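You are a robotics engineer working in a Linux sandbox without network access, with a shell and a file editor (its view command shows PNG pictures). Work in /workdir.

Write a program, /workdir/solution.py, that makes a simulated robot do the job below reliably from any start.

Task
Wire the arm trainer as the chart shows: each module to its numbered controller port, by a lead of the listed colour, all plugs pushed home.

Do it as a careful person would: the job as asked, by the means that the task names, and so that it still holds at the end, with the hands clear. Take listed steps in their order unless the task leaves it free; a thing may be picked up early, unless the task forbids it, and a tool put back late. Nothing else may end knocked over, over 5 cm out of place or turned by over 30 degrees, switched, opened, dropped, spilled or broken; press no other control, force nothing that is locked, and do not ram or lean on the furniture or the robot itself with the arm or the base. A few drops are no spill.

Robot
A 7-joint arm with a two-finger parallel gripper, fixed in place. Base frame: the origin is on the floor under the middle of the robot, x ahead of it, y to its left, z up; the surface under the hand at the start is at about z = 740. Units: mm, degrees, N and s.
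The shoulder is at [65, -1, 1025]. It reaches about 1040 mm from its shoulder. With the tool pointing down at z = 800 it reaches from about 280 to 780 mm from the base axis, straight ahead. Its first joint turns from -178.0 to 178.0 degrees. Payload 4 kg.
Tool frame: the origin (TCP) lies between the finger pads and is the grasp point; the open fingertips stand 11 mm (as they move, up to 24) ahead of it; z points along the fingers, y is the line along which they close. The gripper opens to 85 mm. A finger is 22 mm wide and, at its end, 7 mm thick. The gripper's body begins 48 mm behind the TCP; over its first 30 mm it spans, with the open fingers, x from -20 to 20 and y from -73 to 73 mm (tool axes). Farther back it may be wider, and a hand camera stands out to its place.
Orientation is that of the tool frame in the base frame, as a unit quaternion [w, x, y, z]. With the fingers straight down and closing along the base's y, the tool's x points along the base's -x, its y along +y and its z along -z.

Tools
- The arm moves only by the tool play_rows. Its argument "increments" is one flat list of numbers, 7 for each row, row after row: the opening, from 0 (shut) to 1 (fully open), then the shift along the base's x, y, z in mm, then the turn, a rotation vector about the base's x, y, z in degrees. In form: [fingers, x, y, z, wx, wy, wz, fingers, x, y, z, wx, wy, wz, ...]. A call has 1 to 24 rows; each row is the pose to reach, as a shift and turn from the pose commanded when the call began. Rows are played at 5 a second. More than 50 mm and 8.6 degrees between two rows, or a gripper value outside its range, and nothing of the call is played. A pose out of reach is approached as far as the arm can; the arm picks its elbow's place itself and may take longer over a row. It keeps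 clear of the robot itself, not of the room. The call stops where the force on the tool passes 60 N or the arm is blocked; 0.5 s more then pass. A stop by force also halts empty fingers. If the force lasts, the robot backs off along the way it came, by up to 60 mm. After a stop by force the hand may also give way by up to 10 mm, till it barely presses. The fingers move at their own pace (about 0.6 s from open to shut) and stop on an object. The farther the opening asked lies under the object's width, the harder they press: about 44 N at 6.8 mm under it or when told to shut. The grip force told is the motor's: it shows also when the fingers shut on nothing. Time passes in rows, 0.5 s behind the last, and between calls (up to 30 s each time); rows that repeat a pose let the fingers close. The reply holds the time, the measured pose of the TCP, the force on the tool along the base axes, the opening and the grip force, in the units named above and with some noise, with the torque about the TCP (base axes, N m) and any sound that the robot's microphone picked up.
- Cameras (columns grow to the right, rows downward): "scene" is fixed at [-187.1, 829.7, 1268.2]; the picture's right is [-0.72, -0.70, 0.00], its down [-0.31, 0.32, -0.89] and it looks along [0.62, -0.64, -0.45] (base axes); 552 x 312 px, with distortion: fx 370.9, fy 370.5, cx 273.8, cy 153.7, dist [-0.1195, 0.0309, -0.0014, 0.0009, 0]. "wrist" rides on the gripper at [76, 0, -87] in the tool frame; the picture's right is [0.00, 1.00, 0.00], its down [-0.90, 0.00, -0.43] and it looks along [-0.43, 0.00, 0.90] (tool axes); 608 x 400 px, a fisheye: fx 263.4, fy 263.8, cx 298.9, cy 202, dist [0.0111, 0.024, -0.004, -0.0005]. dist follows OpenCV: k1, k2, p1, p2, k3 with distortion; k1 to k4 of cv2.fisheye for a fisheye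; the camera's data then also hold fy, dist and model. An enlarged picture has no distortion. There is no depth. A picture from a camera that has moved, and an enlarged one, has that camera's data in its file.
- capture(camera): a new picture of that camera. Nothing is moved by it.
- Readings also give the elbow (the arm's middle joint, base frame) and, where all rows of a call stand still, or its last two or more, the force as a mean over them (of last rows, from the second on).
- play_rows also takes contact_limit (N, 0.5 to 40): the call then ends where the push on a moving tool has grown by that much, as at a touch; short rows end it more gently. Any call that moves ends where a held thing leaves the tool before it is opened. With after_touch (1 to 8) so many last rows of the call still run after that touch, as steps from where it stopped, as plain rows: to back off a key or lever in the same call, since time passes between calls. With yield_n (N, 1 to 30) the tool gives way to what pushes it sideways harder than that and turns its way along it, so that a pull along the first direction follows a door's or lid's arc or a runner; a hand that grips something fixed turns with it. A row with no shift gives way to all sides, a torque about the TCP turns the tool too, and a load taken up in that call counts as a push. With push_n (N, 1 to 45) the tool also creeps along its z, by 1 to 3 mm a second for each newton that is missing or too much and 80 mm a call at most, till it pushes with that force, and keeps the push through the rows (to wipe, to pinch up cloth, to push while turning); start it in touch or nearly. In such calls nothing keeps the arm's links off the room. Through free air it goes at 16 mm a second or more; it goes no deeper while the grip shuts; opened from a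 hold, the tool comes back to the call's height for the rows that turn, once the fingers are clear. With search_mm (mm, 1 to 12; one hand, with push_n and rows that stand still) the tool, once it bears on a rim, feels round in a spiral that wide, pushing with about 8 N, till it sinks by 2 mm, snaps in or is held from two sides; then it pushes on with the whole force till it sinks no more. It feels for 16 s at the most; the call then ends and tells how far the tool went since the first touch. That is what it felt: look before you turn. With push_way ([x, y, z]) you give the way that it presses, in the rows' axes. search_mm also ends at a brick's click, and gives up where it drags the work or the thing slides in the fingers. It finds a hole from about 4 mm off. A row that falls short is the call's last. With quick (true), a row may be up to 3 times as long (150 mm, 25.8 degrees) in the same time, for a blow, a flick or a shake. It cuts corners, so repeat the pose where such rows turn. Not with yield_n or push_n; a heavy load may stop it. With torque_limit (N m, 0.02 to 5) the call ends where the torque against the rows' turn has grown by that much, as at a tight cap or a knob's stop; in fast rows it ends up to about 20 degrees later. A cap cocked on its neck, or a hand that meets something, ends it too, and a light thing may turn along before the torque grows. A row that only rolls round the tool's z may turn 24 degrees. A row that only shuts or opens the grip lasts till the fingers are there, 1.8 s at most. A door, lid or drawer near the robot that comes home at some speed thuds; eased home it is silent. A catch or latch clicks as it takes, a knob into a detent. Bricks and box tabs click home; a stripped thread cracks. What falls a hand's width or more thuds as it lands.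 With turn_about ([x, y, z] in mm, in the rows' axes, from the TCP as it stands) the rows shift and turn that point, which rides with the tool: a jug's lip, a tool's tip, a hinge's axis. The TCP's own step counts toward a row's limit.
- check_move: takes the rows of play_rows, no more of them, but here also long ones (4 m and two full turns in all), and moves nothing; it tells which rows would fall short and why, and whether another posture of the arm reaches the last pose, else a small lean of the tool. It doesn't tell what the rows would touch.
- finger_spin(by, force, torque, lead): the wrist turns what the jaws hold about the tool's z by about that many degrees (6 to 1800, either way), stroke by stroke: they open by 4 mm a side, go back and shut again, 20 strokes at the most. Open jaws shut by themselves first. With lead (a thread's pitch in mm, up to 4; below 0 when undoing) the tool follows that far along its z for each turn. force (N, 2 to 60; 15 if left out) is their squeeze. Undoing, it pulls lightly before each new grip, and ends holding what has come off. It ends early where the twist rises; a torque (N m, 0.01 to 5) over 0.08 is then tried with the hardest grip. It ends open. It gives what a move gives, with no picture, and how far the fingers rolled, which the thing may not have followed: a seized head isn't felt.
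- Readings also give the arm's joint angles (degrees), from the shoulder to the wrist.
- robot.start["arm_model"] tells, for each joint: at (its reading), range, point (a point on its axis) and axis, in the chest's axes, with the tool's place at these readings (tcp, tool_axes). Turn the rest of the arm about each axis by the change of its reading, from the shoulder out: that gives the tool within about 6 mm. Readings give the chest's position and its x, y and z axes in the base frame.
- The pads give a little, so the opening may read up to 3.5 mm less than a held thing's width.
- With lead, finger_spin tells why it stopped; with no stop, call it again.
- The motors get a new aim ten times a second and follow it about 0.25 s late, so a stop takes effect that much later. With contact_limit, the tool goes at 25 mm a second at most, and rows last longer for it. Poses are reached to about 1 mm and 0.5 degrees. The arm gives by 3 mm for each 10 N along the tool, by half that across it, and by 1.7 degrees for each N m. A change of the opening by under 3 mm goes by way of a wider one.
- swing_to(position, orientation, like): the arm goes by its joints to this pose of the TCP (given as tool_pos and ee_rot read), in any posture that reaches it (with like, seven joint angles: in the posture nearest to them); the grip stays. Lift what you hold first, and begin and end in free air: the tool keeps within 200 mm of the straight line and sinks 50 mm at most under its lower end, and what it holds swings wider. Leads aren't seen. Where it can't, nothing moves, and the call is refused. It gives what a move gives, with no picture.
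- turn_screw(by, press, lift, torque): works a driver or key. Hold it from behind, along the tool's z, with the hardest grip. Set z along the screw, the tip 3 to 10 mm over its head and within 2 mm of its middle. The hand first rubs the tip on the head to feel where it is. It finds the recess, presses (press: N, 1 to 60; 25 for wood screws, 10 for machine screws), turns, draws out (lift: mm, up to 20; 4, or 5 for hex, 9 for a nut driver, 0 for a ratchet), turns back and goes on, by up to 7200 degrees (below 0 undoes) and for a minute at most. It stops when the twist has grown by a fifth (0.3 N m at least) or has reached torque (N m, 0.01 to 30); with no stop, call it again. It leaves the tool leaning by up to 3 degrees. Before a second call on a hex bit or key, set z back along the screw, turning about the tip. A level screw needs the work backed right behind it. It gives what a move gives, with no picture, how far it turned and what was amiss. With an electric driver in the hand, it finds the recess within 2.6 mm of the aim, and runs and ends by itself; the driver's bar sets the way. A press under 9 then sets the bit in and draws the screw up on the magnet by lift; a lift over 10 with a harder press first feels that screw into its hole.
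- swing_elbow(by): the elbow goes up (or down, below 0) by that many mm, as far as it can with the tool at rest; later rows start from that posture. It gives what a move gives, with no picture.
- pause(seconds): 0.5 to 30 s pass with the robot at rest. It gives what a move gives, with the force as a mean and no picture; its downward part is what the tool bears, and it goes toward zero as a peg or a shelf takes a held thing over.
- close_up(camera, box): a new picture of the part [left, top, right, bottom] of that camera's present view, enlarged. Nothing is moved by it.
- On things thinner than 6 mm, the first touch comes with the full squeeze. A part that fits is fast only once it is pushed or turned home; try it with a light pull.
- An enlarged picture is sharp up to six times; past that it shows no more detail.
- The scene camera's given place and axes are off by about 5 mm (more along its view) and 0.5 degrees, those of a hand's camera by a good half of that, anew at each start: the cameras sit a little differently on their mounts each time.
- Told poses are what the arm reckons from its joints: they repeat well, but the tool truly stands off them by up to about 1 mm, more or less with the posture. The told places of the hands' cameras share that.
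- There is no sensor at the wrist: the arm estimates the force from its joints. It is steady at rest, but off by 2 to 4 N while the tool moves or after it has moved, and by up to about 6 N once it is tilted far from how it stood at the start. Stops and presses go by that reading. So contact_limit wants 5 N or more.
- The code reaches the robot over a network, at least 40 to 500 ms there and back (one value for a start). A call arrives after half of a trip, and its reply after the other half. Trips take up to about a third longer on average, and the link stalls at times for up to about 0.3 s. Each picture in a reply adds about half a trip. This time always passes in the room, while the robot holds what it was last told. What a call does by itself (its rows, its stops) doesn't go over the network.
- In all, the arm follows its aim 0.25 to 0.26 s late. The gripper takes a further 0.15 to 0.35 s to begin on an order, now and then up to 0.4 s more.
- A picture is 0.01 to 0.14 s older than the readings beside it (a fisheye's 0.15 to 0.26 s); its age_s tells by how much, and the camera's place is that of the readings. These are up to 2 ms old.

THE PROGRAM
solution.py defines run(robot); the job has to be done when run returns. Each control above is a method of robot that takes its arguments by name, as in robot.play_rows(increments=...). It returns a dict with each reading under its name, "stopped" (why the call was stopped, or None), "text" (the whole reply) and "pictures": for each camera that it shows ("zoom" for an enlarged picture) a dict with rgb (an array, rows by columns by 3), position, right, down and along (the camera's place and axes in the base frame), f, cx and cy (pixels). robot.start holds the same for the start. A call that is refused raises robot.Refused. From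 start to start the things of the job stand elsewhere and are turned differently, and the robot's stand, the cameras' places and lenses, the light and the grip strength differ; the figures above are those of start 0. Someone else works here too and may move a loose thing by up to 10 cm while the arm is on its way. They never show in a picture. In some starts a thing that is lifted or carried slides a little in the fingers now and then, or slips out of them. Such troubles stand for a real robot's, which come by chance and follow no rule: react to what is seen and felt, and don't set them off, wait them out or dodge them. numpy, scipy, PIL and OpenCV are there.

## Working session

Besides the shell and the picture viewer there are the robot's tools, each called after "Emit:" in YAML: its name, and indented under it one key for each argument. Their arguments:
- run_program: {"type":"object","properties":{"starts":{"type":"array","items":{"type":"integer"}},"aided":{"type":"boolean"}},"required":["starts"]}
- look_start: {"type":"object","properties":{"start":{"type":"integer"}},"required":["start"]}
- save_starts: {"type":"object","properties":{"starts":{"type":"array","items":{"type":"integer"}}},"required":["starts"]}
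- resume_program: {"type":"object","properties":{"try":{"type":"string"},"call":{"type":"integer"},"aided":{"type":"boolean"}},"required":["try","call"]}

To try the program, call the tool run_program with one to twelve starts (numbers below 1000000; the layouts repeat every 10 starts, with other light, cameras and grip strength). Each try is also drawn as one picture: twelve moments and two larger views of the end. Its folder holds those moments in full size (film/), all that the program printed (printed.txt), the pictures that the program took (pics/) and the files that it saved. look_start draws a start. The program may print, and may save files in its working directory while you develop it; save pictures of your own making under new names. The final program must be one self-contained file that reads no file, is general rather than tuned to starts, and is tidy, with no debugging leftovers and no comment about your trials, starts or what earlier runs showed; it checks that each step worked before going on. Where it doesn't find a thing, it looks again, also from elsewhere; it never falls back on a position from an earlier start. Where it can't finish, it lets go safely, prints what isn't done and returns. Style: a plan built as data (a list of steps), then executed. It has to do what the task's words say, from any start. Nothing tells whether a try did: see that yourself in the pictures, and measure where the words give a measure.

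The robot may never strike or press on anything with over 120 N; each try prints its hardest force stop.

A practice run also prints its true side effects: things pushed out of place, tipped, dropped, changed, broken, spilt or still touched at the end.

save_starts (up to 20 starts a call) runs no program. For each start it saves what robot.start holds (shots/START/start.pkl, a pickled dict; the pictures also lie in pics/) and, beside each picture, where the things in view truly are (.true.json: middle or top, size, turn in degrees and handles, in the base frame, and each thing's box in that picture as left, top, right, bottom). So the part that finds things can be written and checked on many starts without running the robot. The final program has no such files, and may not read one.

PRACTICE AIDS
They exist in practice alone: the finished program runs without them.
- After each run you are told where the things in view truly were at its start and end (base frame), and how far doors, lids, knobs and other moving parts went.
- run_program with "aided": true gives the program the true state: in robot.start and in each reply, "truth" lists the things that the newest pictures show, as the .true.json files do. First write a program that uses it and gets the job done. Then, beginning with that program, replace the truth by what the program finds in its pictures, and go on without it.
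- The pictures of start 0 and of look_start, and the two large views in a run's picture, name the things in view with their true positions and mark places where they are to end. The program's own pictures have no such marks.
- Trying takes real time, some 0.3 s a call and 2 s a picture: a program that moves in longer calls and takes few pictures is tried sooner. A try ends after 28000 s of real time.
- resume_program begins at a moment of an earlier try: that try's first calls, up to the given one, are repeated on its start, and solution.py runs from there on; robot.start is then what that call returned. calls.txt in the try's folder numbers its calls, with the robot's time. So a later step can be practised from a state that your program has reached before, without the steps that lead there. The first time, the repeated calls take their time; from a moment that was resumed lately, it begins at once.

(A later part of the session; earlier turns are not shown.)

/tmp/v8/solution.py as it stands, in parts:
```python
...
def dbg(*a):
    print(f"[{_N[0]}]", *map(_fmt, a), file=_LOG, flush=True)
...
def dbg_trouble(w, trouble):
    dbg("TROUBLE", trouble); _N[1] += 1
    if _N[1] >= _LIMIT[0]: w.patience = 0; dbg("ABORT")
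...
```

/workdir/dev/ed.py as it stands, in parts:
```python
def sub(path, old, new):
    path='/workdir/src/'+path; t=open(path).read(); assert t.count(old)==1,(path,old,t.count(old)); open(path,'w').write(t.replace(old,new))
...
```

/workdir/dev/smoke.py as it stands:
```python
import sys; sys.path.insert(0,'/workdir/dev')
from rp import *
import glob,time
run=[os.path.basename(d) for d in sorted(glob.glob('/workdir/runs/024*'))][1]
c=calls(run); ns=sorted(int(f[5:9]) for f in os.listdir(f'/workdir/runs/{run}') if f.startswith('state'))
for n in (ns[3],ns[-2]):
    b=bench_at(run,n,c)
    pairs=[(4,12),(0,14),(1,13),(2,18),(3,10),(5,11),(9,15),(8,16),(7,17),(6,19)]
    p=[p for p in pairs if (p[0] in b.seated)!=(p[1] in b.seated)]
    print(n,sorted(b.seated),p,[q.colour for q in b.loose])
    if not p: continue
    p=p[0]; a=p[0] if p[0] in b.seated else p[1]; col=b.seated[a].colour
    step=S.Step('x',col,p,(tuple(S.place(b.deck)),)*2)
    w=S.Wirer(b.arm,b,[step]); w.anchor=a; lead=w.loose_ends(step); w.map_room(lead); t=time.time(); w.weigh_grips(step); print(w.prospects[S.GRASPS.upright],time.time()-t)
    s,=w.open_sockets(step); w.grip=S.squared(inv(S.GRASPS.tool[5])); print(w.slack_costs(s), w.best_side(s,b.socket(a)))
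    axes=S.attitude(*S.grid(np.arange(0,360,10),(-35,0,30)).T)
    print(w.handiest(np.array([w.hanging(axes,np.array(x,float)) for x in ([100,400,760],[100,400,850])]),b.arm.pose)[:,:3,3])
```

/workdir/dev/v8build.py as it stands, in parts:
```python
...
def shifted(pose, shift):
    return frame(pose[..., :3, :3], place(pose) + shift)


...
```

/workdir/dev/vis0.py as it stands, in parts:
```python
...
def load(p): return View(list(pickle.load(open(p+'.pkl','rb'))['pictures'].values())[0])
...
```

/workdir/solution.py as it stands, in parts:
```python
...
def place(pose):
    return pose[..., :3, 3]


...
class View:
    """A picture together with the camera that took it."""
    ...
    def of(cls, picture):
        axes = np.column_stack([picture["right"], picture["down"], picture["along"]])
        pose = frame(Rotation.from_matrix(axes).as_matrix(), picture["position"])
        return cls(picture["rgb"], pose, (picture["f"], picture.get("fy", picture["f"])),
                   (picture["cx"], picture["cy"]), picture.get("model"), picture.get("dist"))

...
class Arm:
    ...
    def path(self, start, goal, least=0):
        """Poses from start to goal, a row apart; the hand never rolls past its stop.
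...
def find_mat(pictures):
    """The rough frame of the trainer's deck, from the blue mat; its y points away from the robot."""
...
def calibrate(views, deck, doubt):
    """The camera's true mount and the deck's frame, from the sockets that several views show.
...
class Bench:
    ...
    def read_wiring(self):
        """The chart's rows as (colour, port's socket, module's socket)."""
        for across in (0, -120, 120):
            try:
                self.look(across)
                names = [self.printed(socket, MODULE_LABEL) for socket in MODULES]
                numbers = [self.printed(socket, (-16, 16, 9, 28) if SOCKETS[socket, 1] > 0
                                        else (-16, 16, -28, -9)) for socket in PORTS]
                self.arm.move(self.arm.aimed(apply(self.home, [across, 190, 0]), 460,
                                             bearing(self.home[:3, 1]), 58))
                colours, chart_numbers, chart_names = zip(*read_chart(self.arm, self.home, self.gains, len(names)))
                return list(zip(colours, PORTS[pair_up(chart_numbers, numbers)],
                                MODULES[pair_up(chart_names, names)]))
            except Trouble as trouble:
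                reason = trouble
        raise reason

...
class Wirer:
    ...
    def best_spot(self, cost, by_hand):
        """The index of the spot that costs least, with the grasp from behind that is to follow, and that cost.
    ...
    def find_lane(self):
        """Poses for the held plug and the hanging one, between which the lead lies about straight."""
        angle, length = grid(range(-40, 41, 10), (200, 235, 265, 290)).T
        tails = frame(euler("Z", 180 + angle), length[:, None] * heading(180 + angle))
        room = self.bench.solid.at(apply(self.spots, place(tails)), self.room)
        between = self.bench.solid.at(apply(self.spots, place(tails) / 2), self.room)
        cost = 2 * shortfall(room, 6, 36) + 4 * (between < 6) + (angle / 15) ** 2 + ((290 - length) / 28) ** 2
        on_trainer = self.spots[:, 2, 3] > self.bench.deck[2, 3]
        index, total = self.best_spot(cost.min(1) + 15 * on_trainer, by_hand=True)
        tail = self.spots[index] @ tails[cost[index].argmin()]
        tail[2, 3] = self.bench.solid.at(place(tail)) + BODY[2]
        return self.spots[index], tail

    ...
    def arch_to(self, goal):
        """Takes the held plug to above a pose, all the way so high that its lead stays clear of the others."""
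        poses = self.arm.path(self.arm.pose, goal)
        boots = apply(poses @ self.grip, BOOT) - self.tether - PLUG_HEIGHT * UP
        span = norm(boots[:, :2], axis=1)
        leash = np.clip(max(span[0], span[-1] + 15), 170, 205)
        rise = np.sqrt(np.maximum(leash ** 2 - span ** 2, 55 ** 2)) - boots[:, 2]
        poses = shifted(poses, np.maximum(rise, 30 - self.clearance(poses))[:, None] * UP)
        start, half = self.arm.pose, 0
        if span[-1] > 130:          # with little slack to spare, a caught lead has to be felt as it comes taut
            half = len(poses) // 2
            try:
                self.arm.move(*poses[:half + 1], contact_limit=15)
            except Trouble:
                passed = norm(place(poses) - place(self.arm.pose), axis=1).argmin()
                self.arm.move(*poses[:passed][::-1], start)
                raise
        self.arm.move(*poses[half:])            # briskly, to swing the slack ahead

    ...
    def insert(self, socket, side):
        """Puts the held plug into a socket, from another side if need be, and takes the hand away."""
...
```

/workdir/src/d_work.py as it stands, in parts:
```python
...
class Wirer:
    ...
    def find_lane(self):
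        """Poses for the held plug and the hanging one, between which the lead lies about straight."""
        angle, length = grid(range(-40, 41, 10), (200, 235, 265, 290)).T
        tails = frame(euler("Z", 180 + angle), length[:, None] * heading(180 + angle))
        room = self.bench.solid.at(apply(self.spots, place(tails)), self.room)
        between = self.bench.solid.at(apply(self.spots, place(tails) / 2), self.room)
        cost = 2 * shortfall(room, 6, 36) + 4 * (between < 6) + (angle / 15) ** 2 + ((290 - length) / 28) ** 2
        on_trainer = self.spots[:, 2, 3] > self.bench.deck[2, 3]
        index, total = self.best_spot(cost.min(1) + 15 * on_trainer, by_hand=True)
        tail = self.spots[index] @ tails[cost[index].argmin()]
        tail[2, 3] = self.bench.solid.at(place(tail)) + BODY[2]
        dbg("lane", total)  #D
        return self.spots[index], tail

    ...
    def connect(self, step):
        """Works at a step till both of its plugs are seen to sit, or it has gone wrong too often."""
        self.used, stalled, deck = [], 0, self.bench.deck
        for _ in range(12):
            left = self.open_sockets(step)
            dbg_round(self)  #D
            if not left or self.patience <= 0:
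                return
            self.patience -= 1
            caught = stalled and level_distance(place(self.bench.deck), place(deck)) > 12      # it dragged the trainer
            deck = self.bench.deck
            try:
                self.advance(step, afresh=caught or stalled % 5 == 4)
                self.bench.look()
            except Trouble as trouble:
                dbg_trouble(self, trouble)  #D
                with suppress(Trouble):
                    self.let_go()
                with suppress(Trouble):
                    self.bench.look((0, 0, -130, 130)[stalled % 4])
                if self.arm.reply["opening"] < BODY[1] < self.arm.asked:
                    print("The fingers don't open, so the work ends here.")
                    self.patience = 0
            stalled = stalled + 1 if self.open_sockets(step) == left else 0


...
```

```bash
cd /workdir && cat > dev/e11.py <<'E'
from ed import *
sub(D,'''            except Trouble as trouble:
                dbg("TROUBLE in letting go", trouble)  #D
''','''            except Trouble:
''')
sub(D,'''        index, total = self.best_spot(''','''        index, _ = self.best_spot(''')
sub(D,'''        dbg("lane", total)  #D
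''','')
sub(D,'''                dbg_trouble(self, trouble)  #D
''','''                dbg_trouble(self, trouble)  #D
                print(f"Setback at {step.title}: {trouble}.")
''')
E
cd dev && python e11.py && cd .. && sed -i 's/\btrials\b/guesses/g' src/a_base.py && python build.py && (cd dev && timeout 200 python smoke.py 2>&1 | tail -3 | cut -c1-150) && python build.py final && grep -c dbg solution.py; python -c "import solution" && sed -n 358,381p solution.py && sed -n 1660,1704p solution.py && cp -r src src_v9 && cp solution.py dev/final_v9.py.txt; rm -rf __pycache__
```

```text
1877 lines
[0. 0. 0. 0. 0. 0. 0. 0. 0. 0. 0. 0. 0. 0. 0. 0. 0. 0. 0. 0. 0. 0. 0. 0. 0. 0. 0. 0. 0. 0. 0. 0. 0. 0. 0. 0.] (np.int64(240), np.float64(9.86578854500
[[ 157.94  378.91 1044.61]
 [ 157.94  378.91 1134.61]]
1778 lines
0

    def fit(self, pose, colour, shifts, turns, effort=80):
        """The best pose for a plug near the given one, and its agreement.

        shifts are three vectors, and turns three angles about the plug's axes, by which it may well be off.
        """
        chance = np.random.default_rng(0)

        def posed(x):
            return shifted(pose @ frame(turn(x[..., 3:] * turns)), x[..., :3] @ shifts)

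        guesses = chance.normal(size=(40 * effort, 6))
        for level, (blur, _) in enumerate(self.levels):
            for _ in range(5):
                merit = self.agreement(posed(guesses), colour, level) - 0.006 * (guesses ** 2).sum(1)
                best = guesses[np.argsort(-merit)[:effort]]
                a, b, c = best[chance.integers(effort, size=(3, 8 * effort))]
                guesses = np.vstack([best, a + 0.6 * (b - c) + chance.normal(0, 0.02 * blur, a.shape)])
        found = posed(best[:1])
        return found[0], self.agreement(found, colour)[0]

    def confirm(self, pose, colour, narrow, wide):
        """Fits a plug within narrow bounds, unless the picture clearly asks for the wide ones."""
        (near, fair), (far, better) = self.fit(pose, colour, *narrow, effort=30), self.fit(pose, colour, *wide)

    def let_go(self):
        """Frees the hand after trouble and raises it; a plug that it holds is put down first."""
        arm = self.arm
        if self.grip is not None and arm.holds():
            try:
                if arm.feel(30 * UP, step=5, limit=10) and "robot" not in arm.reply["stopped"]:
                    raise Trouble("the lead is caught")
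                if self.source is None:
                    self.set_aside()
                else:
                    self.put_down(self.source)
            except Trouble:
                for _ in range(4):
                    drop = self.clearance(arm.pose)
                    if drop < 12 or arm.feel(min(drop - 8, 110) * -UP, step=5):
                        break
        self.grip = None
        arm.fingers(AJAR)
        self.rise_clear()

    def connect(self, step):
        """Works at a step till both of its plugs are seen to sit, or it has gone wrong too often."""
        self.used, stalled, deck = [], 0, self.bench.deck
        for _ in range(12):
            left = self.open_sockets(step)
            if not left or self.patience <= 0:
                return
            self.patience -= 1
            caught = stalled and level_distance(place(self.bench.deck), place(deck)) > 12      # it dragged the trainer
            deck = self.bench.deck
            try:
                self.advance(step, afresh=caught or stalled % 5 == 4)
                self.bench.look()
            except Trouble as trouble:
                print(f"Setback at {step.title}: {trouble}.")
                with suppress(Trouble):
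                    self.let_go()
                with suppress(Trouble):
                    self.bench.look((0, 0, -130, 130)[stalled % 4])
                if self.arm.reply["opening"] < BODY[1] < self.arm.asked:
                    print("The fingers don't open, so the work ends here.")
                    self.patience = 0
            stalled = stalled + 1 if self.open_sockets(step) == left else 0
```

Emit:
run_program:
  starts: [80,81,82,83,84,85,86,87,88,89]

```text
start 80: the program ran to its end; ended at 1547 s after 756 calls; force stops 0; side effects: none; picture: runs/033_start80/film.png
truly, at the start (base frame, mm): orange lead middle [334.0, 578.0, 753.0]; orange plug middle [386.0, 497.0, 756.0], turned -40.0 degrees; orange plug middle [413.0, 523.0, 756.0], turned -50.0 degrees; orange lead middle [894.0, 101.0, 753.0]; orange plug middle [815.0, 155.0, 756.0], turned -43.0 degrees; orange plug middle [842.0, 182.0, 756.0], turned -48.0 degrees; yellow lead middle [178.0, 428.0, 753.0]; yellow plug middle [230.0, 347.0, 756.0], turned -40.0 degrees; yellow plug middle [257.0, 373.0, 756.0], turned -50.0 degrees; yellow lead middle [738.0, -49.0, 753.0]; yellow plug middle [687.0, 32.0, 756.0], turned -48.0 degrees; blue lead middle [386.0, 628.0, 753.0]; blue plug middle [437.0, 547.0, 756.0], turned -39.0 degrees; blue plug middle [465.0, 573.0, 756.0], turned -48.0 degrees; blue lead middle [790.0, 1.0, 753.0]; blue plug middle [711.0, 55.0, 756.0], turned -41.0 degrees
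truly, at the end (base frame, mm): orange lead middle [536.0, 382.0, 808.0]; orange plug middle [499.0, 334.0, 790.0], turned -41.0 degrees; orange plug middle [608.0, 369.0, 790.0], turned 126.0 degrees; orange lead middle [491.0, 358.0, 832.0]; orange plug middle [552.0, 280.0, 791.0], turned -123.0 degrees; orange plug middle [531.0, 448.0, 791.0], turned -31.0 degrees; yellow lead middle [616.0, 283.0, 806.0]; yellow plug middle [605.0, 225.0, 790.0], turned -100.0 degrees; yellow plug middle [684.0, 289.0, 790.0], turned 129.0 degrees; yellow lead middle [665.0, 210.0, 808.0]; yellow plug middle [578.0, 252.0, 792.0], turned -49.0 degrees; yellow plug middle [761.0, 210.0, 790.0], turned 80.0 degrees; blue lead middle [429.0, 302.0, 824.0]; blue plug middle [449.0, 368.0, 790.0], turned -35.0 degrees; blue plug middle [495.0, 278.0, 790.0], turned -42.0 degrees; blue lead middle [610.0, 195.0, 822.0]
Setback at row 4 of the chart (yellow lead): a cable has caught on the hand.

start 81: the program ran to its end; ended at 1559 s after 727 calls; force stops 0; side effects: none; picture: runs/033_start81/film.png
truly, at the start (base frame, mm): orange lead middle [331.0, 567.0, 753.0]; orange plug middle [385.0, 487.0, 756.0], turned -39.0 degrees; orange plug middle [412.0, 514.0, 756.0], turned -48.0 degrees; orange lead middle [903.0, 103.0, 753.0]; orange plug middle [822.0, 156.0, 756.0], turned -41.0 degrees; orange plug middle [849.0, 183.0, 756.0], turned -47.0 degrees; yellow lead middle [179.0, 414.0, 753.0]; yellow plug middle [233.0, 334.0, 756.0], turned -39.0 degrees; yellow plug middle [260.0, 361.0, 756.0], turned -48.0 degrees; yellow lead middle [751.0, -51.0, 753.0]; yellow plug middle [670.0, 2.0, 756.0], turned -41.0 degrees; yellow plug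 middle [697.0, 29.0, 756.0], turned -47.0 degrees; blue lead middle [382.0, 618.0, 753.0]; blue plug middle [436.0, 538.0, 756.0], turned -38.0 degrees; blue plug middle [462.0, 565.0, 756.0], turned -47.0 degrees; blue lead middle [801.0, 1.0, 753.0]
truly, at the end (base frame, mm): orange lead middle [537.0, 370.0, 803.0]; orange plug middle [503.0, 327.0, 790.0], turned -59.0 degrees; orange plug middle [611.0, 363.0, 790.0], turned 127.0 degrees; orange lead middle [503.0, 358.0, 820.0]; orange plug middle [557.0, 273.0, 790.0], turned -70.0 degrees; orange plug middle [532.0, 441.0, 790.0], turned -55.0 degrees; yellow lead middle [619.0, 279.0, 807.0]; yellow plug middle [611.0, 220.0, 790.0], turned -79.0 degrees; yellow plug middle [689.0, 286.0, 790.0], turned 129.0 degrees; yellow lead middle [673.0, 197.0, 826.0]; yellow plug middle [584.0, 247.0, 790.0], turned 40.0 degrees; yellow plug middle [767.0, 209.0, 790.0], turned 38.0 degrees; blue lead middle [436.0, 289.0, 827.0]; blue plug middle [452.0, 359.0, 790.0], turned -35.0 degrees; blue plug middle [500.0, 270.0, 790.0], turned -41.0 degrees; blue lead middle [605.0, 173.0, 804.0]

start 82: the program ran to its end; ended at 1527 s after 704 calls; force stops 0; side effects: none; picture: runs/033_start82/film.png
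truly, at the start (base frame, mm): orange lead middle [367.0, 526.0, 753.0]; orange plug middle [424.0, 448.0, 756.0], turned -37.0 degrees; orange plug middle [449.0, 476.0, 756.0], turned -46.0 degrees; orange lead middle [954.0, 82.0, 753.0]; yellow lead middle [221.0, 368.0, 753.0]; yellow plug middle [277.0, 290.0, 756.0], turned -37.0 degrees; yellow plug middle [303.0, 318.0, 756.0], turned -46.0 degrees; yellow lead middle [807.0, -76.0, 753.0]; blue lead middle [416.0, 579.0, 753.0]; blue plug middle [473.0, 501.0, 756.0], turned -36.0 degrees; blue plug middle [498.0, 529.0, 756.0], turned -45.0 degrees; blue lead middle [856.0, -24.0, 753.0]; green lead middle [270.0, 420.0, 753.0]; green plug middle [326.0, 343.0, 756.0], turned -47.0 degrees; green plug middle [352.0, 370.0, 756.0], turned -39.0 degrees; green lead middle [906.0, 29.0, 753.0]
truly, at the end (base frame, mm): orange lead middle [620.0, 283.0, 812.0]; orange plug middle [652.0, 332.0, 790.0], turned 120.0 degrees; orange plug middle [546.0, 292.0, 790.0], turned -62.0 degrees; orange lead middle [556.0, 321.0, 837.0]; orange plug middle [571.0, 407.0, 790.0], turned -142.0 degrees; orange plug middle [602.0, 240.0, 790.0], turned 110.0 degrees; yellow lead middle [671.0, 214.0, 811.0]; yellow plug middle [658.0, 189.0, 790.0], turned -171.0 degrees; yellow plug middle [733.0, 258.0, 790.0], turned 139.0 degrees; yellow lead middle [718.0, 167.0, 827.0]; yellow plug middle [814.0, 184.0, 790.0], turned -109.0 degrees; yellow plug middle [630.0, 215.0, 790.0], turned -40.0 degrees; blue lead middle [539.0, 324.0, 832.0]; blue plug middle [493.0, 322.0, 790.0], turned -100.0 degrees; blue plug middle [545.0, 235.0, 790.0], turned -43.0 degrees; blue lead middle [685.0, 168.0, 829.0]

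start 83: the program ran to its end; ended at 20 s after 10 calls; force stops 0; side effects: wr panel is still touched; picture: runs/033_start83/film.png
truly, at the start (base frame, mm): orange lead middle [389.0, 501.0, 753.0]; orange plug middle [443.0, 421.0, 756.0], turned -39.0 degrees; orange plug middle [470.0, 448.0, 756.0], turned -48.0 degrees; orange lead middle [961.0, 37.0, 753.0]; orange plug middle [881.0, 90.0, 756.0], turned -41.0 degrees; orange plug middle [908.0, 117.0, 756.0], turned -46.0 degrees; yellow lead middle [237.0, 347.0, 753.0]; yellow plug middle [291.0, 267.0, 756.0], turned -39.0 degrees; yellow plug middle [318.0, 294.0, 756.0], turned -48.0 degrees; yellow lead middle [809.0, -116.0, 753.0]; yellow plug middle [729.0, -64.0, 756.0], turned -41.0 degrees; yellow plug middle [756.0, -37.0, 756.0], turned -46.0 degrees; blue lead middle [440.0, 552.0, 753.0]; blue plug middle [494.0, 472.0, 756.0], turned -37.0 degrees; blue plug middle [520.0, 499.0, 756.0], turned -46.0 degrees; blue lead middle [860.0, -65.0, 753.0]
truly, at the end (base frame, mm): orange lead middle [389.0, 501.0, 753.0]; orange plug middle [443.0, 421.0, 756.0], turned -45.0 degrees; orange plug middle [470.0, 448.0, 756.0], turned -55.0 degrees; orange lead middle [961.0, 37.0, 753.0]; orange plug middle [881.0, 90.0, 756.0], turned -35.0 degrees; orange plug middle [908.0, 117.0, 756.0], turned -40.0 degrees; yellow lead middle [237.0, 347.0, 753.0]; yellow plug middle [291.0, 267.0, 756.0], turned -45.0 degrees; yellow plug middle [318.0, 294.0, 756.0], turned -55.0 degrees; yellow lead middle [809.0, -116.0, 753.0]; yellow plug middle [729.0, -64.0, 756.0], turned -35.0 degrees; yellow plug middle [756.0, -37.0, 756.0], turned -40.0 degrees; blue lead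 middle [440.0, 552.0, 753.0]; blue plug middle [494.0, 472.0, 756.0], turned -44.0 degrees; blue plug middle [520.0, 499.0, 756.0], turned -53.0 degrees; blue lead middle [860.0, -65.0, 753.0]
Not done: nothing is wired, since something is in the hand's way.

start 84: the program ran to its end; ended at 1729 s after 833 calls; force stops 0; side effects: none; picture: runs/033_start84/film.png
truly, at the start (base frame, mm): orange lead middle [376.0, 476.0, 753.0]; orange plug middle [430.0, 396.0, 756.0], turned -39.0 degrees; orange plug middle [457.0, 423.0, 756.0], turned -48.0 degrees; orange lead middle [946.0, 10.0, 753.0]; orange plug middle [866.0, 63.0, 756.0], turned -41.0 degrees; orange plug middle [893.0, 90.0, 756.0], turned -47.0 degrees; yellow lead middle [224.0, 323.0, 753.0]; yellow plug middle [278.0, 243.0, 756.0], turned -39.0 degrees; yellow plug middle [304.0, 270.0, 756.0], turned -48.0 degrees; yellow lead middle [794.0, -143.0, 753.0]; yellow plug middle [741.0, -63.0, 756.0], turned -47.0 degrees; blue lead middle [427.0, 527.0, 753.0]; blue plug middle [481.0, 447.0, 756.0], turned -38.0 degrees; blue plug middle [508.0, 474.0, 756.0], turned -47.0 degrees; blue lead middle [845.0, -92.0, 753.0]; green lead middle [275.0, 374.0, 753.0]
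truly, at the end (base frame, mm): orange lead middle [621.0, 225.0, 810.0]; orange plug middle [656.0, 271.0, 790.0], turned 119.0 degrees; orange plug middle [547.0, 235.0, 790.0], turned -63.0 degrees; orange lead middle [554.0, 257.0, 829.0]; orange plug middle [578.0, 349.0, 790.0], turned -54.0 degrees; orange plug middle [601.0, 182.0, 790.0], turned 122.0 degrees; yellow lead middle [663.0, 190.0, 822.0]; yellow plug middle [655.0, 128.0, 790.0], turned -79.0 degrees; yellow plug middle [733.0, 194.0, 790.0], turned 137.0 degrees; yellow lead middle [725.0, 113.0, 805.0]; yellow plug middle [628.0, 155.0, 790.0], turned 41.0 degrees; yellow plug middle [811.0, 116.0, 790.0], turned -51.0 degrees; blue lead middle [546.0, 266.0, 826.0]; blue plug middle [496.0, 268.0, 790.0], turned -122.0 degrees; blue plug middle [545.0, 179.0, 790.0], turned -45.0 degrees; blue lead middle [673.0, 115.0, 825.0]
Setback at row 8 of the chart (green lead): the fingers didn't close on the plug alone.

start 85: the program ran to its end; ended at 1701 s after 737 calls; force stops 0; side effects: none; picture: runs/033_start85/film.png
truly, at the start (base frame, mm): orange lead middle [329.0, 499.0, 753.0]; orange plug middle [383.0, 419.0, 756.0], turned -39.0 degrees; orange plug middle [410.0, 446.0, 756.0], turned -48.0 degrees; orange lead middle [901.0, 35.0, 753.0]; orange plug middle [820.0, 87.0, 756.0], turned -41.0 degrees; orange plug middle [847.0, 114.0, 756.0], turned -47.0 degrees; yellow lead middle [177.0, 346.0, 753.0]; yellow plug middle [231.0, 266.0, 756.0], turned -39.0 degrees; yellow plug middle [258.0, 293.0, 756.0], turned -48.0 degrees; yellow lead middle [749.0, -119.0, 753.0]; yellow plug middle [695.0, -39.0, 756.0], turned -47.0 degrees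; blue lead middle [380.0, 550.0, 753.0]; blue plug middle [434.0, 470.0, 756.0], turned -38.0 degrees; blue plug middle [461.0, 497.0, 756.0], turned -47.0 degrees; blue lead middle [799.0, -67.0, 753.0]; blue plug middle [719.0, -15.0, 756.0], turned -40.0 degrees
truly, at the end (base frame, mm): orange lead middle [578.0, 243.0, 810.0]; orange plug middle [611.0, 293.0, 790.0], turned 119.0 degrees; orange plug middle [503.0, 256.0, 790.0], turned -63.0 degrees; orange lead middle [521.0, 278.0, 829.0]; orange plug middle [557.0, 203.0, 790.0], turned -161.0 degrees; orange plug middle [533.0, 370.0, 790.0], turned 127.0 degrees; yellow lead middle [623.0, 197.0, 805.0]; yellow plug middle [611.0, 149.0, 790.0], turned -112.0 degrees; yellow plug middle [689.0, 215.0, 790.0], turned 129.0 degrees; yellow lead middle [670.0, 157.0, 814.0]; yellow plug middle [767.0, 138.0, 790.0], turned 129.0 degrees; yellow plug middle [584.0, 176.0, 790.0], turned 30.0 degrees; blue lead middle [506.0, 285.0, 825.0]; blue plug middle [452.0, 289.0, 790.0], turned -112.0 degrees; blue plug middle [500.0, 200.0, 790.0], turned -35.0 degrees; blue lead middle [634.0, 123.0, 811.0]
Setback at row 9 of the chart (blue lead): the fingers landed on something.

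start 86: the program ran to its end; ended at 1759 s after 806 calls; force stops 0; side effects: none; picture: runs/033_start86/film.png
truly, at the start (base frame, mm): orange lead middle [404.0, 486.0, 753.0]; orange plug middle [458.0, 407.0, 756.0], turned -39.0 degrees; orange plug middle [485.0, 434.0, 756.0], turned -48.0 degrees; orange lead middle [977.0, 24.0, 753.0]; orange plug middle [923.0, 104.0, 756.0], turned -46.0 degrees; yellow lead middle [253.0, 333.0, 753.0]; yellow plug middle [307.0, 253.0, 756.0], turned -39.0 degrees; yellow plug middle [334.0, 280.0, 756.0], turned -48.0 degrees; yellow lead middle [826.0, -130.0, 753.0]; blue lead middle [455.0, 538.0, 753.0]; blue plug middle [509.0, 458.0, 756.0], turned -37.0 degrees; blue plug middle [536.0, 485.0, 756.0], turned -46.0 degrees; blue lead middle [876.0, -79.0, 753.0]; blue plug middle [796.0, -26.0, 756.0], turned -40.0 degrees; green lead middle [304.0, 384.0, 753.0]; green plug middle [358.0, 304.0, 756.0], turned -49.0 degrees
truly, at the end (base frame, mm): orange lead middle [650.0, 237.0, 812.0]; orange plug middle [685.0, 284.0, 790.0], turned 119.0 degrees; orange plug middle [577.0, 247.0, 790.0], turned -65.0 degrees; orange lead middle [647.0, 283.0, 817.0]; orange plug middle [631.0, 193.0, 790.0], turned 21.0 degrees; orange plug middle [607.0, 361.0, 790.0], turned -37.0 degrees; yellow lead middle [692.0, 178.0, 806.0]; yellow plug middle [686.0, 140.0, 790.0], turned -169.0 degrees; yellow plug middle [763.0, 207.0, 790.0], turned 118.0 degrees; yellow lead middle [746.0, 118.0, 808.0]; yellow plug middle [658.0, 167.0, 790.0], turned 41.0 degrees; yellow plug middle [842.0, 129.0, 790.0], turned 39.0 degrees; blue lead middle [578.0, 277.0, 828.0]; blue plug middle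 [526.0, 279.0, 790.0], turned -122.0 degrees; blue plug middle [575.0, 190.0, 790.0], turned -43.0 degrees; blue lead middle [661.0, 86.0, 828.0]

start 87: the program ran to its end; ended at 1625 s after 783 calls; force stops 0; side effects: none; picture: runs/033_start87/film.png
truly, at the start (base frame, mm): orange lead middle [403.0, 499.0, 753.0]; orange plug middle [457.0, 419.0, 756.0], turned -38.0 degrees; orange plug middle [484.0, 446.0, 756.0], turned -48.0 degrees; orange lead middle [976.0, 37.0, 753.0]; orange plug middle [896.0, 90.0, 756.0], turned -41.0 degrees; orange plug middle [923.0, 117.0, 756.0], turned -46.0 degrees; yellow lead middle [252.0, 345.0, 753.0]; yellow plug middle [306.0, 265.0, 756.0], turned -38.0 degrees; yellow plug middle [333.0, 292.0, 756.0], turned -48.0 degrees; yellow lead middle [825.0, -117.0, 753.0]; yellow plug middle [745.0, -65.0, 756.0], turned -41.0 degrees; yellow plug middle [771.0, -37.0, 756.0], turned -46.0 degrees; blue lead middle [453.0, 550.0, 753.0]; blue plug middle [508.0, 471.0, 756.0], turned -37.0 degrees; blue plug middle [534.0, 498.0, 756.0], turned -46.0 degrees; blue lead middle [876.0, -65.0, 753.0]
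truly, at the end (base frame, mm): orange lead middle [649.0, 254.0, 811.0]; orange plug middle [684.0, 296.0, 790.0], turned 128.0 degrees; orange plug middle [576.0, 259.0, 790.0], turned -64.0 degrees; orange lead middle [631.0, 285.0, 808.0]; orange plug middle [630.0, 206.0, 790.0], turned -160.0 degrees; orange plug middle [605.0, 373.0, 790.0], turned -50.0 degrees; yellow lead middle [701.0, 183.0, 808.0]; yellow plug middle [685.0, 153.0, 790.0], turned 168.0 degrees; yellow plug middle [762.0, 219.0, 790.0], turned 128.0 degrees; yellow lead middle [749.0, 150.0, 810.0]; yellow plug middle [657.0, 179.0, 792.0], turned -48.0 degrees; yellow plug middle [841.0, 142.0, 790.0], turned -29.0 degrees; blue lead middle [575.0, 290.0, 826.0]; blue plug middle [525.0, 291.0, 790.0], turned -111.0 degrees; blue plug middle [574.0, 203.0, 790.0], turned -43.0 degrees; blue lead middle [681.0, 116.0, 827.0]
Setback at row 9 of the chart (blue lead): the fingers landed on something.

start 88: the program ran to its end; ended at 1597 s after 719 calls; force stops 0; side effects: none; picture: runs/033_start88/film.png
truly, at the start (base frame, mm): orange lead middle [326.0, 500.0, 753.0]; orange plug middle [382.0, 422.0, 756.0], turned -37.0 degrees; orange plug middle [408.0, 449.0, 756.0], turned -47.0 degrees; orange lead middle [909.0, 51.0, 753.0]; orange plug middle [828.0, 101.0, 756.0], turned -40.0 degrees; orange plug middle [854.0, 129.0, 756.0], turned -45.0 degrees; yellow lead middle [179.0, 343.0, 753.0]; yellow plug middle [234.0, 264.0, 756.0], turned -37.0 degrees; yellow plug middle [260.0, 292.0, 756.0], turned -47.0 degrees; yellow lead middle [762.0, -107.0, 753.0]; yellow plug middle [680.0, -56.0, 756.0], turned -40.0 degrees; yellow plug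 middle [706.0, -28.0, 756.0], turned -45.0 degrees; blue lead middle [376.0, 552.0, 753.0]; blue plug middle [432.0, 474.0, 756.0], turned -36.0 degrees; blue plug middle [458.0, 502.0, 756.0], turned -45.0 degrees; blue lead middle [811.0, -54.0, 753.0]
truly, at the end (base frame, mm): orange lead middle [580.0, 256.0, 811.0]; orange plug middle [611.0, 303.0, 790.0], turned 128.0 degrees; orange plug middle [504.0, 264.0, 790.0], turned -64.0 degrees; orange lead middle [511.0, 302.0, 845.0]; orange plug middle [531.0, 379.0, 790.0], turned 62.0 degrees; orange plug middle [559.0, 212.0, 790.0], turned 18.0 degrees; yellow lead middle [623.0, 220.0, 818.0]; yellow plug middle [615.0, 160.0, 790.0], turned -156.0 degrees; yellow plug middle [691.0, 228.0, 790.0], turned 127.0 degrees; yellow lead middle [673.0, 172.0, 814.0]; yellow plug middle [771.0, 153.0, 790.0], turned 128.0 degrees; yellow plug middle [587.0, 186.0, 790.0], turned 79.0 degrees; blue lead middle [496.0, 296.0, 832.0]; blue plug middle [452.0, 295.0, 790.0], turned -100.0 degrees; blue plug middle [503.0, 207.0, 790.0], turned -42.0 degrees; blue lead middle [621.0, 135.0, 821.0]
Setback at row 9 of the chart (blue lead): the fingers landed on something.

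start 89: the program ran to its end; ended at 1830 s after 835 calls; force stops 0; side effects: none; picture: runs/033_start89/film.png
truly, at the start (base frame, mm): orange lead middle [322.0, 567.0, 753.0]; orange plug middle [377.0, 488.0, 756.0], turned -38.0 degrees; orange plug middle [403.0, 515.0, 756.0], turned -47.0 degrees; orange lead middle [899.0, 110.0, 753.0]; orange plug middle [818.0, 162.0, 756.0], turned -41.0 degrees; orange plug middle [844.0, 189.0, 756.0], turned -46.0 degrees; yellow lead middle [172.0, 412.0, 753.0]; yellow plug middle [227.0, 333.0, 756.0], turned -38.0 degrees; yellow plug middle [253.0, 360.0, 756.0], turned -47.0 degrees; yellow lead middle [749.0, -45.0, 753.0]; yellow plug middle [668.0, 6.0, 756.0], turned -41.0 degrees; yellow plug middle [694.0, 34.0, 756.0], turned -46.0 degrees; blue lead middle [372.0, 619.0, 753.0]; blue plug middle [427.0, 540.0, 756.0], turned -37.0 degrees; blue plug middle [453.0, 567.0, 756.0], turned -46.0 degrees; blue lead middle [799.0, 7.0, 753.0]
truly, at the end (base frame, mm): orange lead middle [531.0, 378.0, 804.0]; orange plug middle [497.0, 330.0, 790.0], turned -59.0 degrees; orange plug middle [604.0, 368.0, 790.0], turned 124.0 degrees; orange lead middle [500.0, 356.0, 831.0]; orange plug middle [551.0, 277.0, 791.0], turned -160.0 degrees; orange plug middle [525.0, 444.0, 790.0], turned -35.0 degrees; yellow lead middle [618.0, 267.0, 811.0]; yellow plug middle [606.0, 224.0, 790.0], turned 169.0 degrees; yellow plug middle [683.0, 291.0, 790.0], turned 126.0 degrees; yellow lead middle [665.0, 205.0, 823.0]; yellow plug middle [579.0, 250.0, 790.0], turned 9.0 degrees; yellow plug middle [762.0, 215.0, 790.0], turned 37.0 degrees; blue lead middle [471.0, 364.0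, 828.0]; blue plug middle [445.0, 361.0, 790.0], turned -41.0 degrees; blue plug middle [495.0, 273.0, 790.0], turned -113.0 degrees; blue lead middle [632.0, 197.0, 822.0]
Setback at row 4 of the chart (yellow lead): the socket isn't where it was.
```

```bash
cd /workdir; cut -c1-260 runs/033_start83/calls.txt; ls runs/033_start83 runs/033_start83/pics; sed -n 812,860p solution.py; head -12 runs/033_start84/calls.txt | cut -c1-200
```

```text
1 1.6 s play_rows
2 4.7 s play_rows
3 4.7 s close_up
4 9.3 s play_rows
5 9.4 s close_up
6 11.2 s play_rows
7 11.3 s close_up
8 15.1 s play_rows
9 15.2 s close_up
10 19.6 s play_rows
runs/033_start83:
calls.txt
film
film.png
pics
printed.txt
solution.py

runs/033_start83/pics:
000_scene.json
000_scene.png
000_wrist.json
000_wrist.png
003_zoom.json
003_zoom.png
006_zoom.json
006_zoom.png
008_zoom.json
008_zoom.png
011_zoom.json
011_zoom.png
        self.plugged = {}                               # socket: the plug that was put in, posed in the deck's frame
        self.seated = {}                                # those of them that are seen to be there
        self.gains = self.marks = None

    def view_sockets(self):
        """Pictures of the trainer with the hand turned different ways, enough to calibrate by."""
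        views = []
        for along, side in ((-70, 160), (-70, 20), (130, 20), (130, 130), (30, 140), (30, 40), (-70, 90)):
            side += bearing(self.home[:3, 0])
            self.arm.move(self.arm.aimed(apply(self.home, along * AHEAD) - 80 * heading(side), 300, side, 25))
            views.append(self.arm.photo(apply(self.home, corners((along - 130, along + 130, -150, 165)))))
            if len(views) >= 4 and calibrate(views, self.home, 20):
                return views
        raise Trouble("the trainer's sockets aren't found")

    def touch_deck(self):
        """Feels the deck's height with the fingertips, between the rows of ports."""
        above = frame(attitude(bearing(self.home[:3, 0]) + 165, 0), place(self.home) + (FINGERTIP + 18) * UP)
        self.arm.move(shifted(above, 60 * UP), above)
        if self.arm.feel(-36 * UP, step=1.5):
            self.home = shifted(self.home, (self.arm.pose[2, 3] - FINGERTIP - self.home[2, 3]) * UP)
        self.arm.move(shifted(above, 60 * UP))

    def socket(self, index):
        return apply(self.deck, SOCKETS[index])

    def read_wiring(self):
        """The chart's rows as (colour, port's socket, module's socket)."""
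        for across in (0, -120, 120):
            try:
                self.look(across)
                names = [self.printed(socket, MODULE_LABEL) for socket in MODULES]
                numbers = [self.printed(socket, (-16, 16, 9, 28) if SOCKETS[socket, 1] > 0
                                        else (-16, 16, -28, -9)) for socket in PORTS]
                self.arm.move(self.arm.aimed(apply(self.home, [across, 190, 0]), 460,
                                             bearing(self.home[:3, 1]), 58))
                colours, chart_numbers, chart_names = zip(*read_chart(self.arm, self.home, self.gains, len(names)))
                return list(zip(colours, PORTS[pair_up(chart_numbers, numbers)],
                                MODULES[pair_up(chart_names, names)]))
            except Trouble as trouble:
                reason = trouble
        raise reason

    def printed(self, socket, box):
        return lettering(self.top.sample(apply(self.deck, SOCKETS[socket] + raster(box, 0.3))).min(2))

    def look(self, across=0.0):
        """Looks down on it all, from the middle or from farther along the mat."""
        side = bearing(self.home[:3, 1])
1 1.4 s play_rows
2 4.4 s play_rows
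3 4.5 s close_up
4 9.1 s play_rows
5 9.2 s close_up
6 11.2 s play_rows
7 11.3 s close_up
8 15.1 s play_rows
9 15.2 s close_up
10 19.7 s play_rows
11 23.0 s play_rows
12 24.2 s play_rows
```

View /workdir/runs/033_start83/film.png

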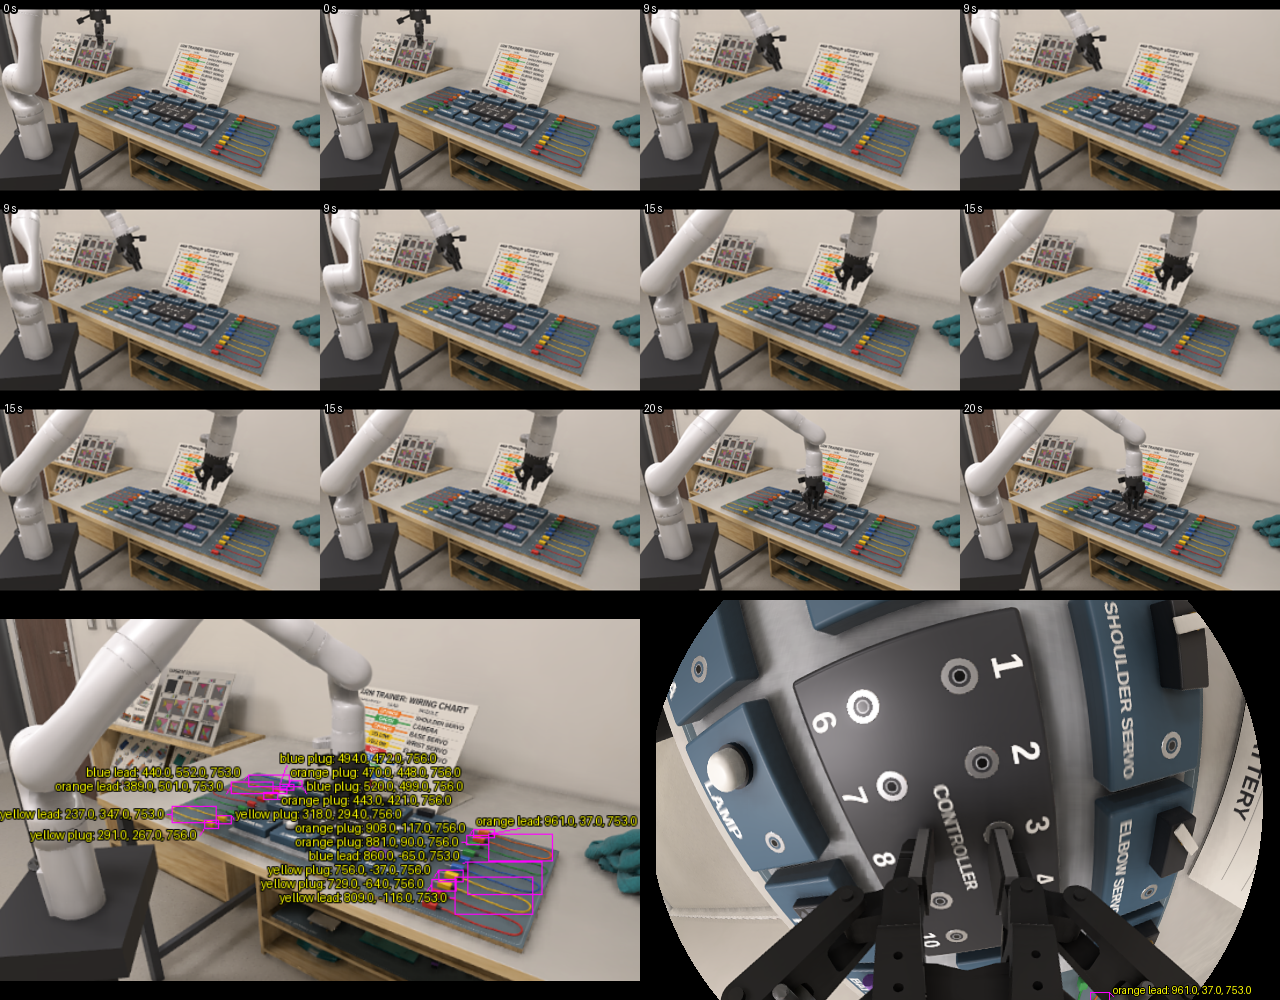

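```bash
cd /workdir && sed -n 592,660p solution.py; sed -n 800,812p solution.py; cat > dev/cal83.py <<'E'
import sys,json,glob,numpy as np
sys.dont_write_bytecode=True
sys.path.insert(0,'/workdir'); import solution as S
from PIL import Image
def pic(f):
    j=json.load(open(f[:-3]+'json')); j['rgb']=np.array(Image.open(f).convert('RGB')); return j
np.set_printoptions(precision=1,suppress=True)
for s in range(80,90):
    d=f'/workdir/runs/033_start{s}/pics/'
    home=S.find_mat({'scene':pic(d+'000_scene.png'),'wrist':pic(d+'000_wrist.png')})
    views=[S.View.of(pic(f)) for f in sorted(glob.glob(d+'*_zoom.png'))[:4]]
    r=S.calibrate(views,home,20)
    print(s,S.place(home), r and (S.place(r[0]),S.place(r[1])))
E
timeout 40 python dev/cal83.py
```

```text
def find_mat(pictures):
    """The rough frame of the trainer's deck, from the blue mat; its y points away from the robot."""
    points = raster((-1200, 1200, -1200, 1200), 10) + (TABLE_Z + 15) * UP
    blue = 0
    for view in map(View.of, pictures):
        red, green, tint = cv2.split(cv2.GaussianBlur(view.rgb * white_balance(view.rgb), (0, 0), 1))
        mask = (tint - red > 0.13 * (tint + 15)) & (tint > 1.03 * green) & (tint > 35)
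        blue = np.maximum(blue, view.sample(points, mask.astype(np.float32)))
    fits = []
    for angle in range(0, 180, 2):
        x, y, _ = abs(raster((-550, 551, -551, 550), 10) @ euler("Z", angle)).transpose(2, 0, 1)
        shape = 1.5 * ((x < MAT[1]) & (y < MAT[3])) - 0.5 * ((x < MAT[1] + 40) & (y < MAT[3] + 40))
        score = cv2.filter2D(blue, -1, shape.astype(np.float32), borderType=cv2.BORDER_CONSTANT)
        fits.append((score.max() / (shape > 0).sum(), angle, score.argmax()))
    share, angle, index = max(fits)
    if share < 0.25:
        return None
    centre = points.reshape(-1, 3)[index] + 25 * UP
    return frame(euler("Z", angle if heading(angle + 90) @ centre > 0 else angle - 180), centre)


def search_mat(arm):
    """Finds the mat in the first pictures, or else by looking round."""
    deck = find_mat(arm.robot.start["pictures"].values())
    pictures = []
    for side in (60, 20, -20, -60):
        if deck is not None:
            break
        arm.move(frame(attitude(side, 25), 450 * heading(side) + (TABLE_Z + 380) * UP))
        pictures += arm.call("capture", camera="wrist")["pictures"].values()
        deck = find_mat(pictures)
    if deck is None:
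        raise Trouble("the trainer's mat is nowhere to be seen")
    return deck


def calibrate(views, deck, doubt):
    """The camera's true mount and the deck's frame, from the sockets that several views show.

    doubt is how far the deck's height may be off.
    """
    sights = [(view, ring) for view in views for ring in find_rings(view, deck, (-280, 280, -200, 200), 0.72)]
    if len(sights) < 30:
        return None
    rings, votes = np.array([ring for _, ring in sights]), []
    for angle in range(-10, 11):
        shifts = (apply(inv(deck), rings)[:, None] - SOCKETS @ euler("Z", angle).T).reshape(-1, 3)
        support = np.exp(-(cdist(shifts, shifts) / 8) ** 2).sum(1)
        votes.append((support.max(), angle, *shifts[support.argmax()]))
    _, angle, *shift = max(votes)
    deck = deck @ frame(euler("Z", angle), shift)
    gaps = cdist(rings, apply(deck, SOCKETS))
    sure = gaps.min(1) < 15
    sockets = SOCKETS[gaps.argmin(1)[sure]] - RING_DEPTH * UP
    to_camera = np.array([inv(view.pose) for view, _ in sights])[sure]
    seen = apply(to_camera, rings[sure, None])[:, 0]

    def unpack(x):
        return frame(turn(x[3:6]), x[:3]), deck @ frame(euler("Z", x[9]), (x[7], x[8], doubt * x[6]))

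    def residuals(x):
        mount, true_deck = unpack(x)
        local = apply(inv(mount) @ to_camera @ true_deck, sockets[:, None])[:, 0]
        errors = local[:, :2] - seen[:, :2] / seen[:, 2:] * local[:, 2:]
        return np.concatenate([errors.ravel() / 0.3, x[:3] / 3, x[3:6] / 0.4, x[6:7]])

    fit = least_squares(residuals, np.zeros(10), loss="soft_l1")
    return unpack(fit.x) if len(np.unique(sockets, axis=0)) >= 17 and np.median(abs(fit.fun)) < 4 else None

class Bench:
    """What is known of the trainer and the leads; `look` brings it up to date."""

    def __init__(self, arm):
        self.arm = arm
        arm.fingers(AJAR)
        self.home = search_mat(arm)                     # the deck's frame as it stood at first
        views = self.view_sockets()
        arm.mount, self.home = calibrate(views, self.home, 20)
        self.touch_deck()
        arm.mount, self.home = calibrate(views, self.home, 0) or (arm.mount, self.home)
        self.deck = self.home
        self.plugged = {}                               # socket: the plug that was put in, posed in the deck's frameTraceback (most recent call last):
  File "/workdir/dev/cal83.py", line 10, in <module>
    home=S.find_mat({'scene':pic(d+'000_scene.png'),'wrist':pic(d+'000_wrist.png')})
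  File "/workdir/solution.py", line 596, in find_mat
    for view in map(View.of, pictures):
                ~~~^^^^^^^^^^^^^^^^^^^
  File "/workdir/solution.py", line 180, in of
    axes = np.column_stack([picture["right"], picture["down"], picture["along"]])
                            ~~~~~~~^^^^^^^^^
TypeError: string indices must be integers, not 'str'
```

```bash
cd /workdir && sed -i "s/{'scene':pic(d+'000_scene.png'),'wrist':pic(d+'000_wrist.png')}/[pic(d+'000_scene.png'),pic(d+'000_wrist.png')]/; s/range(80,90)/(83,80,84,87)/" dev/cal83.py && cat >> dev/cal83.py <<'E'
    for k in range(2):
        r=S.calibrate(views,r[1],20); print('   again',r and (S.place(r[0]),S.place(r[1])))
    r=S.calibrate(views,S.shifted(r[1],(780-r[1][2,3])*S.UP),0); print('   fixed',r and (S.place(r[0]),S.place(r[1])))
E
timeout 40 python dev/cal83.py
```

```text
83 [600. 190. 780.] (array([-1.6,  0.8, 43. ]), array([599.9, 191. , 737.9]))
   again None
Traceback (most recent call last):
  File "/workdir/dev/cal83.py", line 15, in <module>
    r=S.calibrate(views,r[1],20); print('   again',r and (S.place(r[0]),S.place(r[1])))
                        ~^^^
TypeError: 'NoneType' object is not subscriptable
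```

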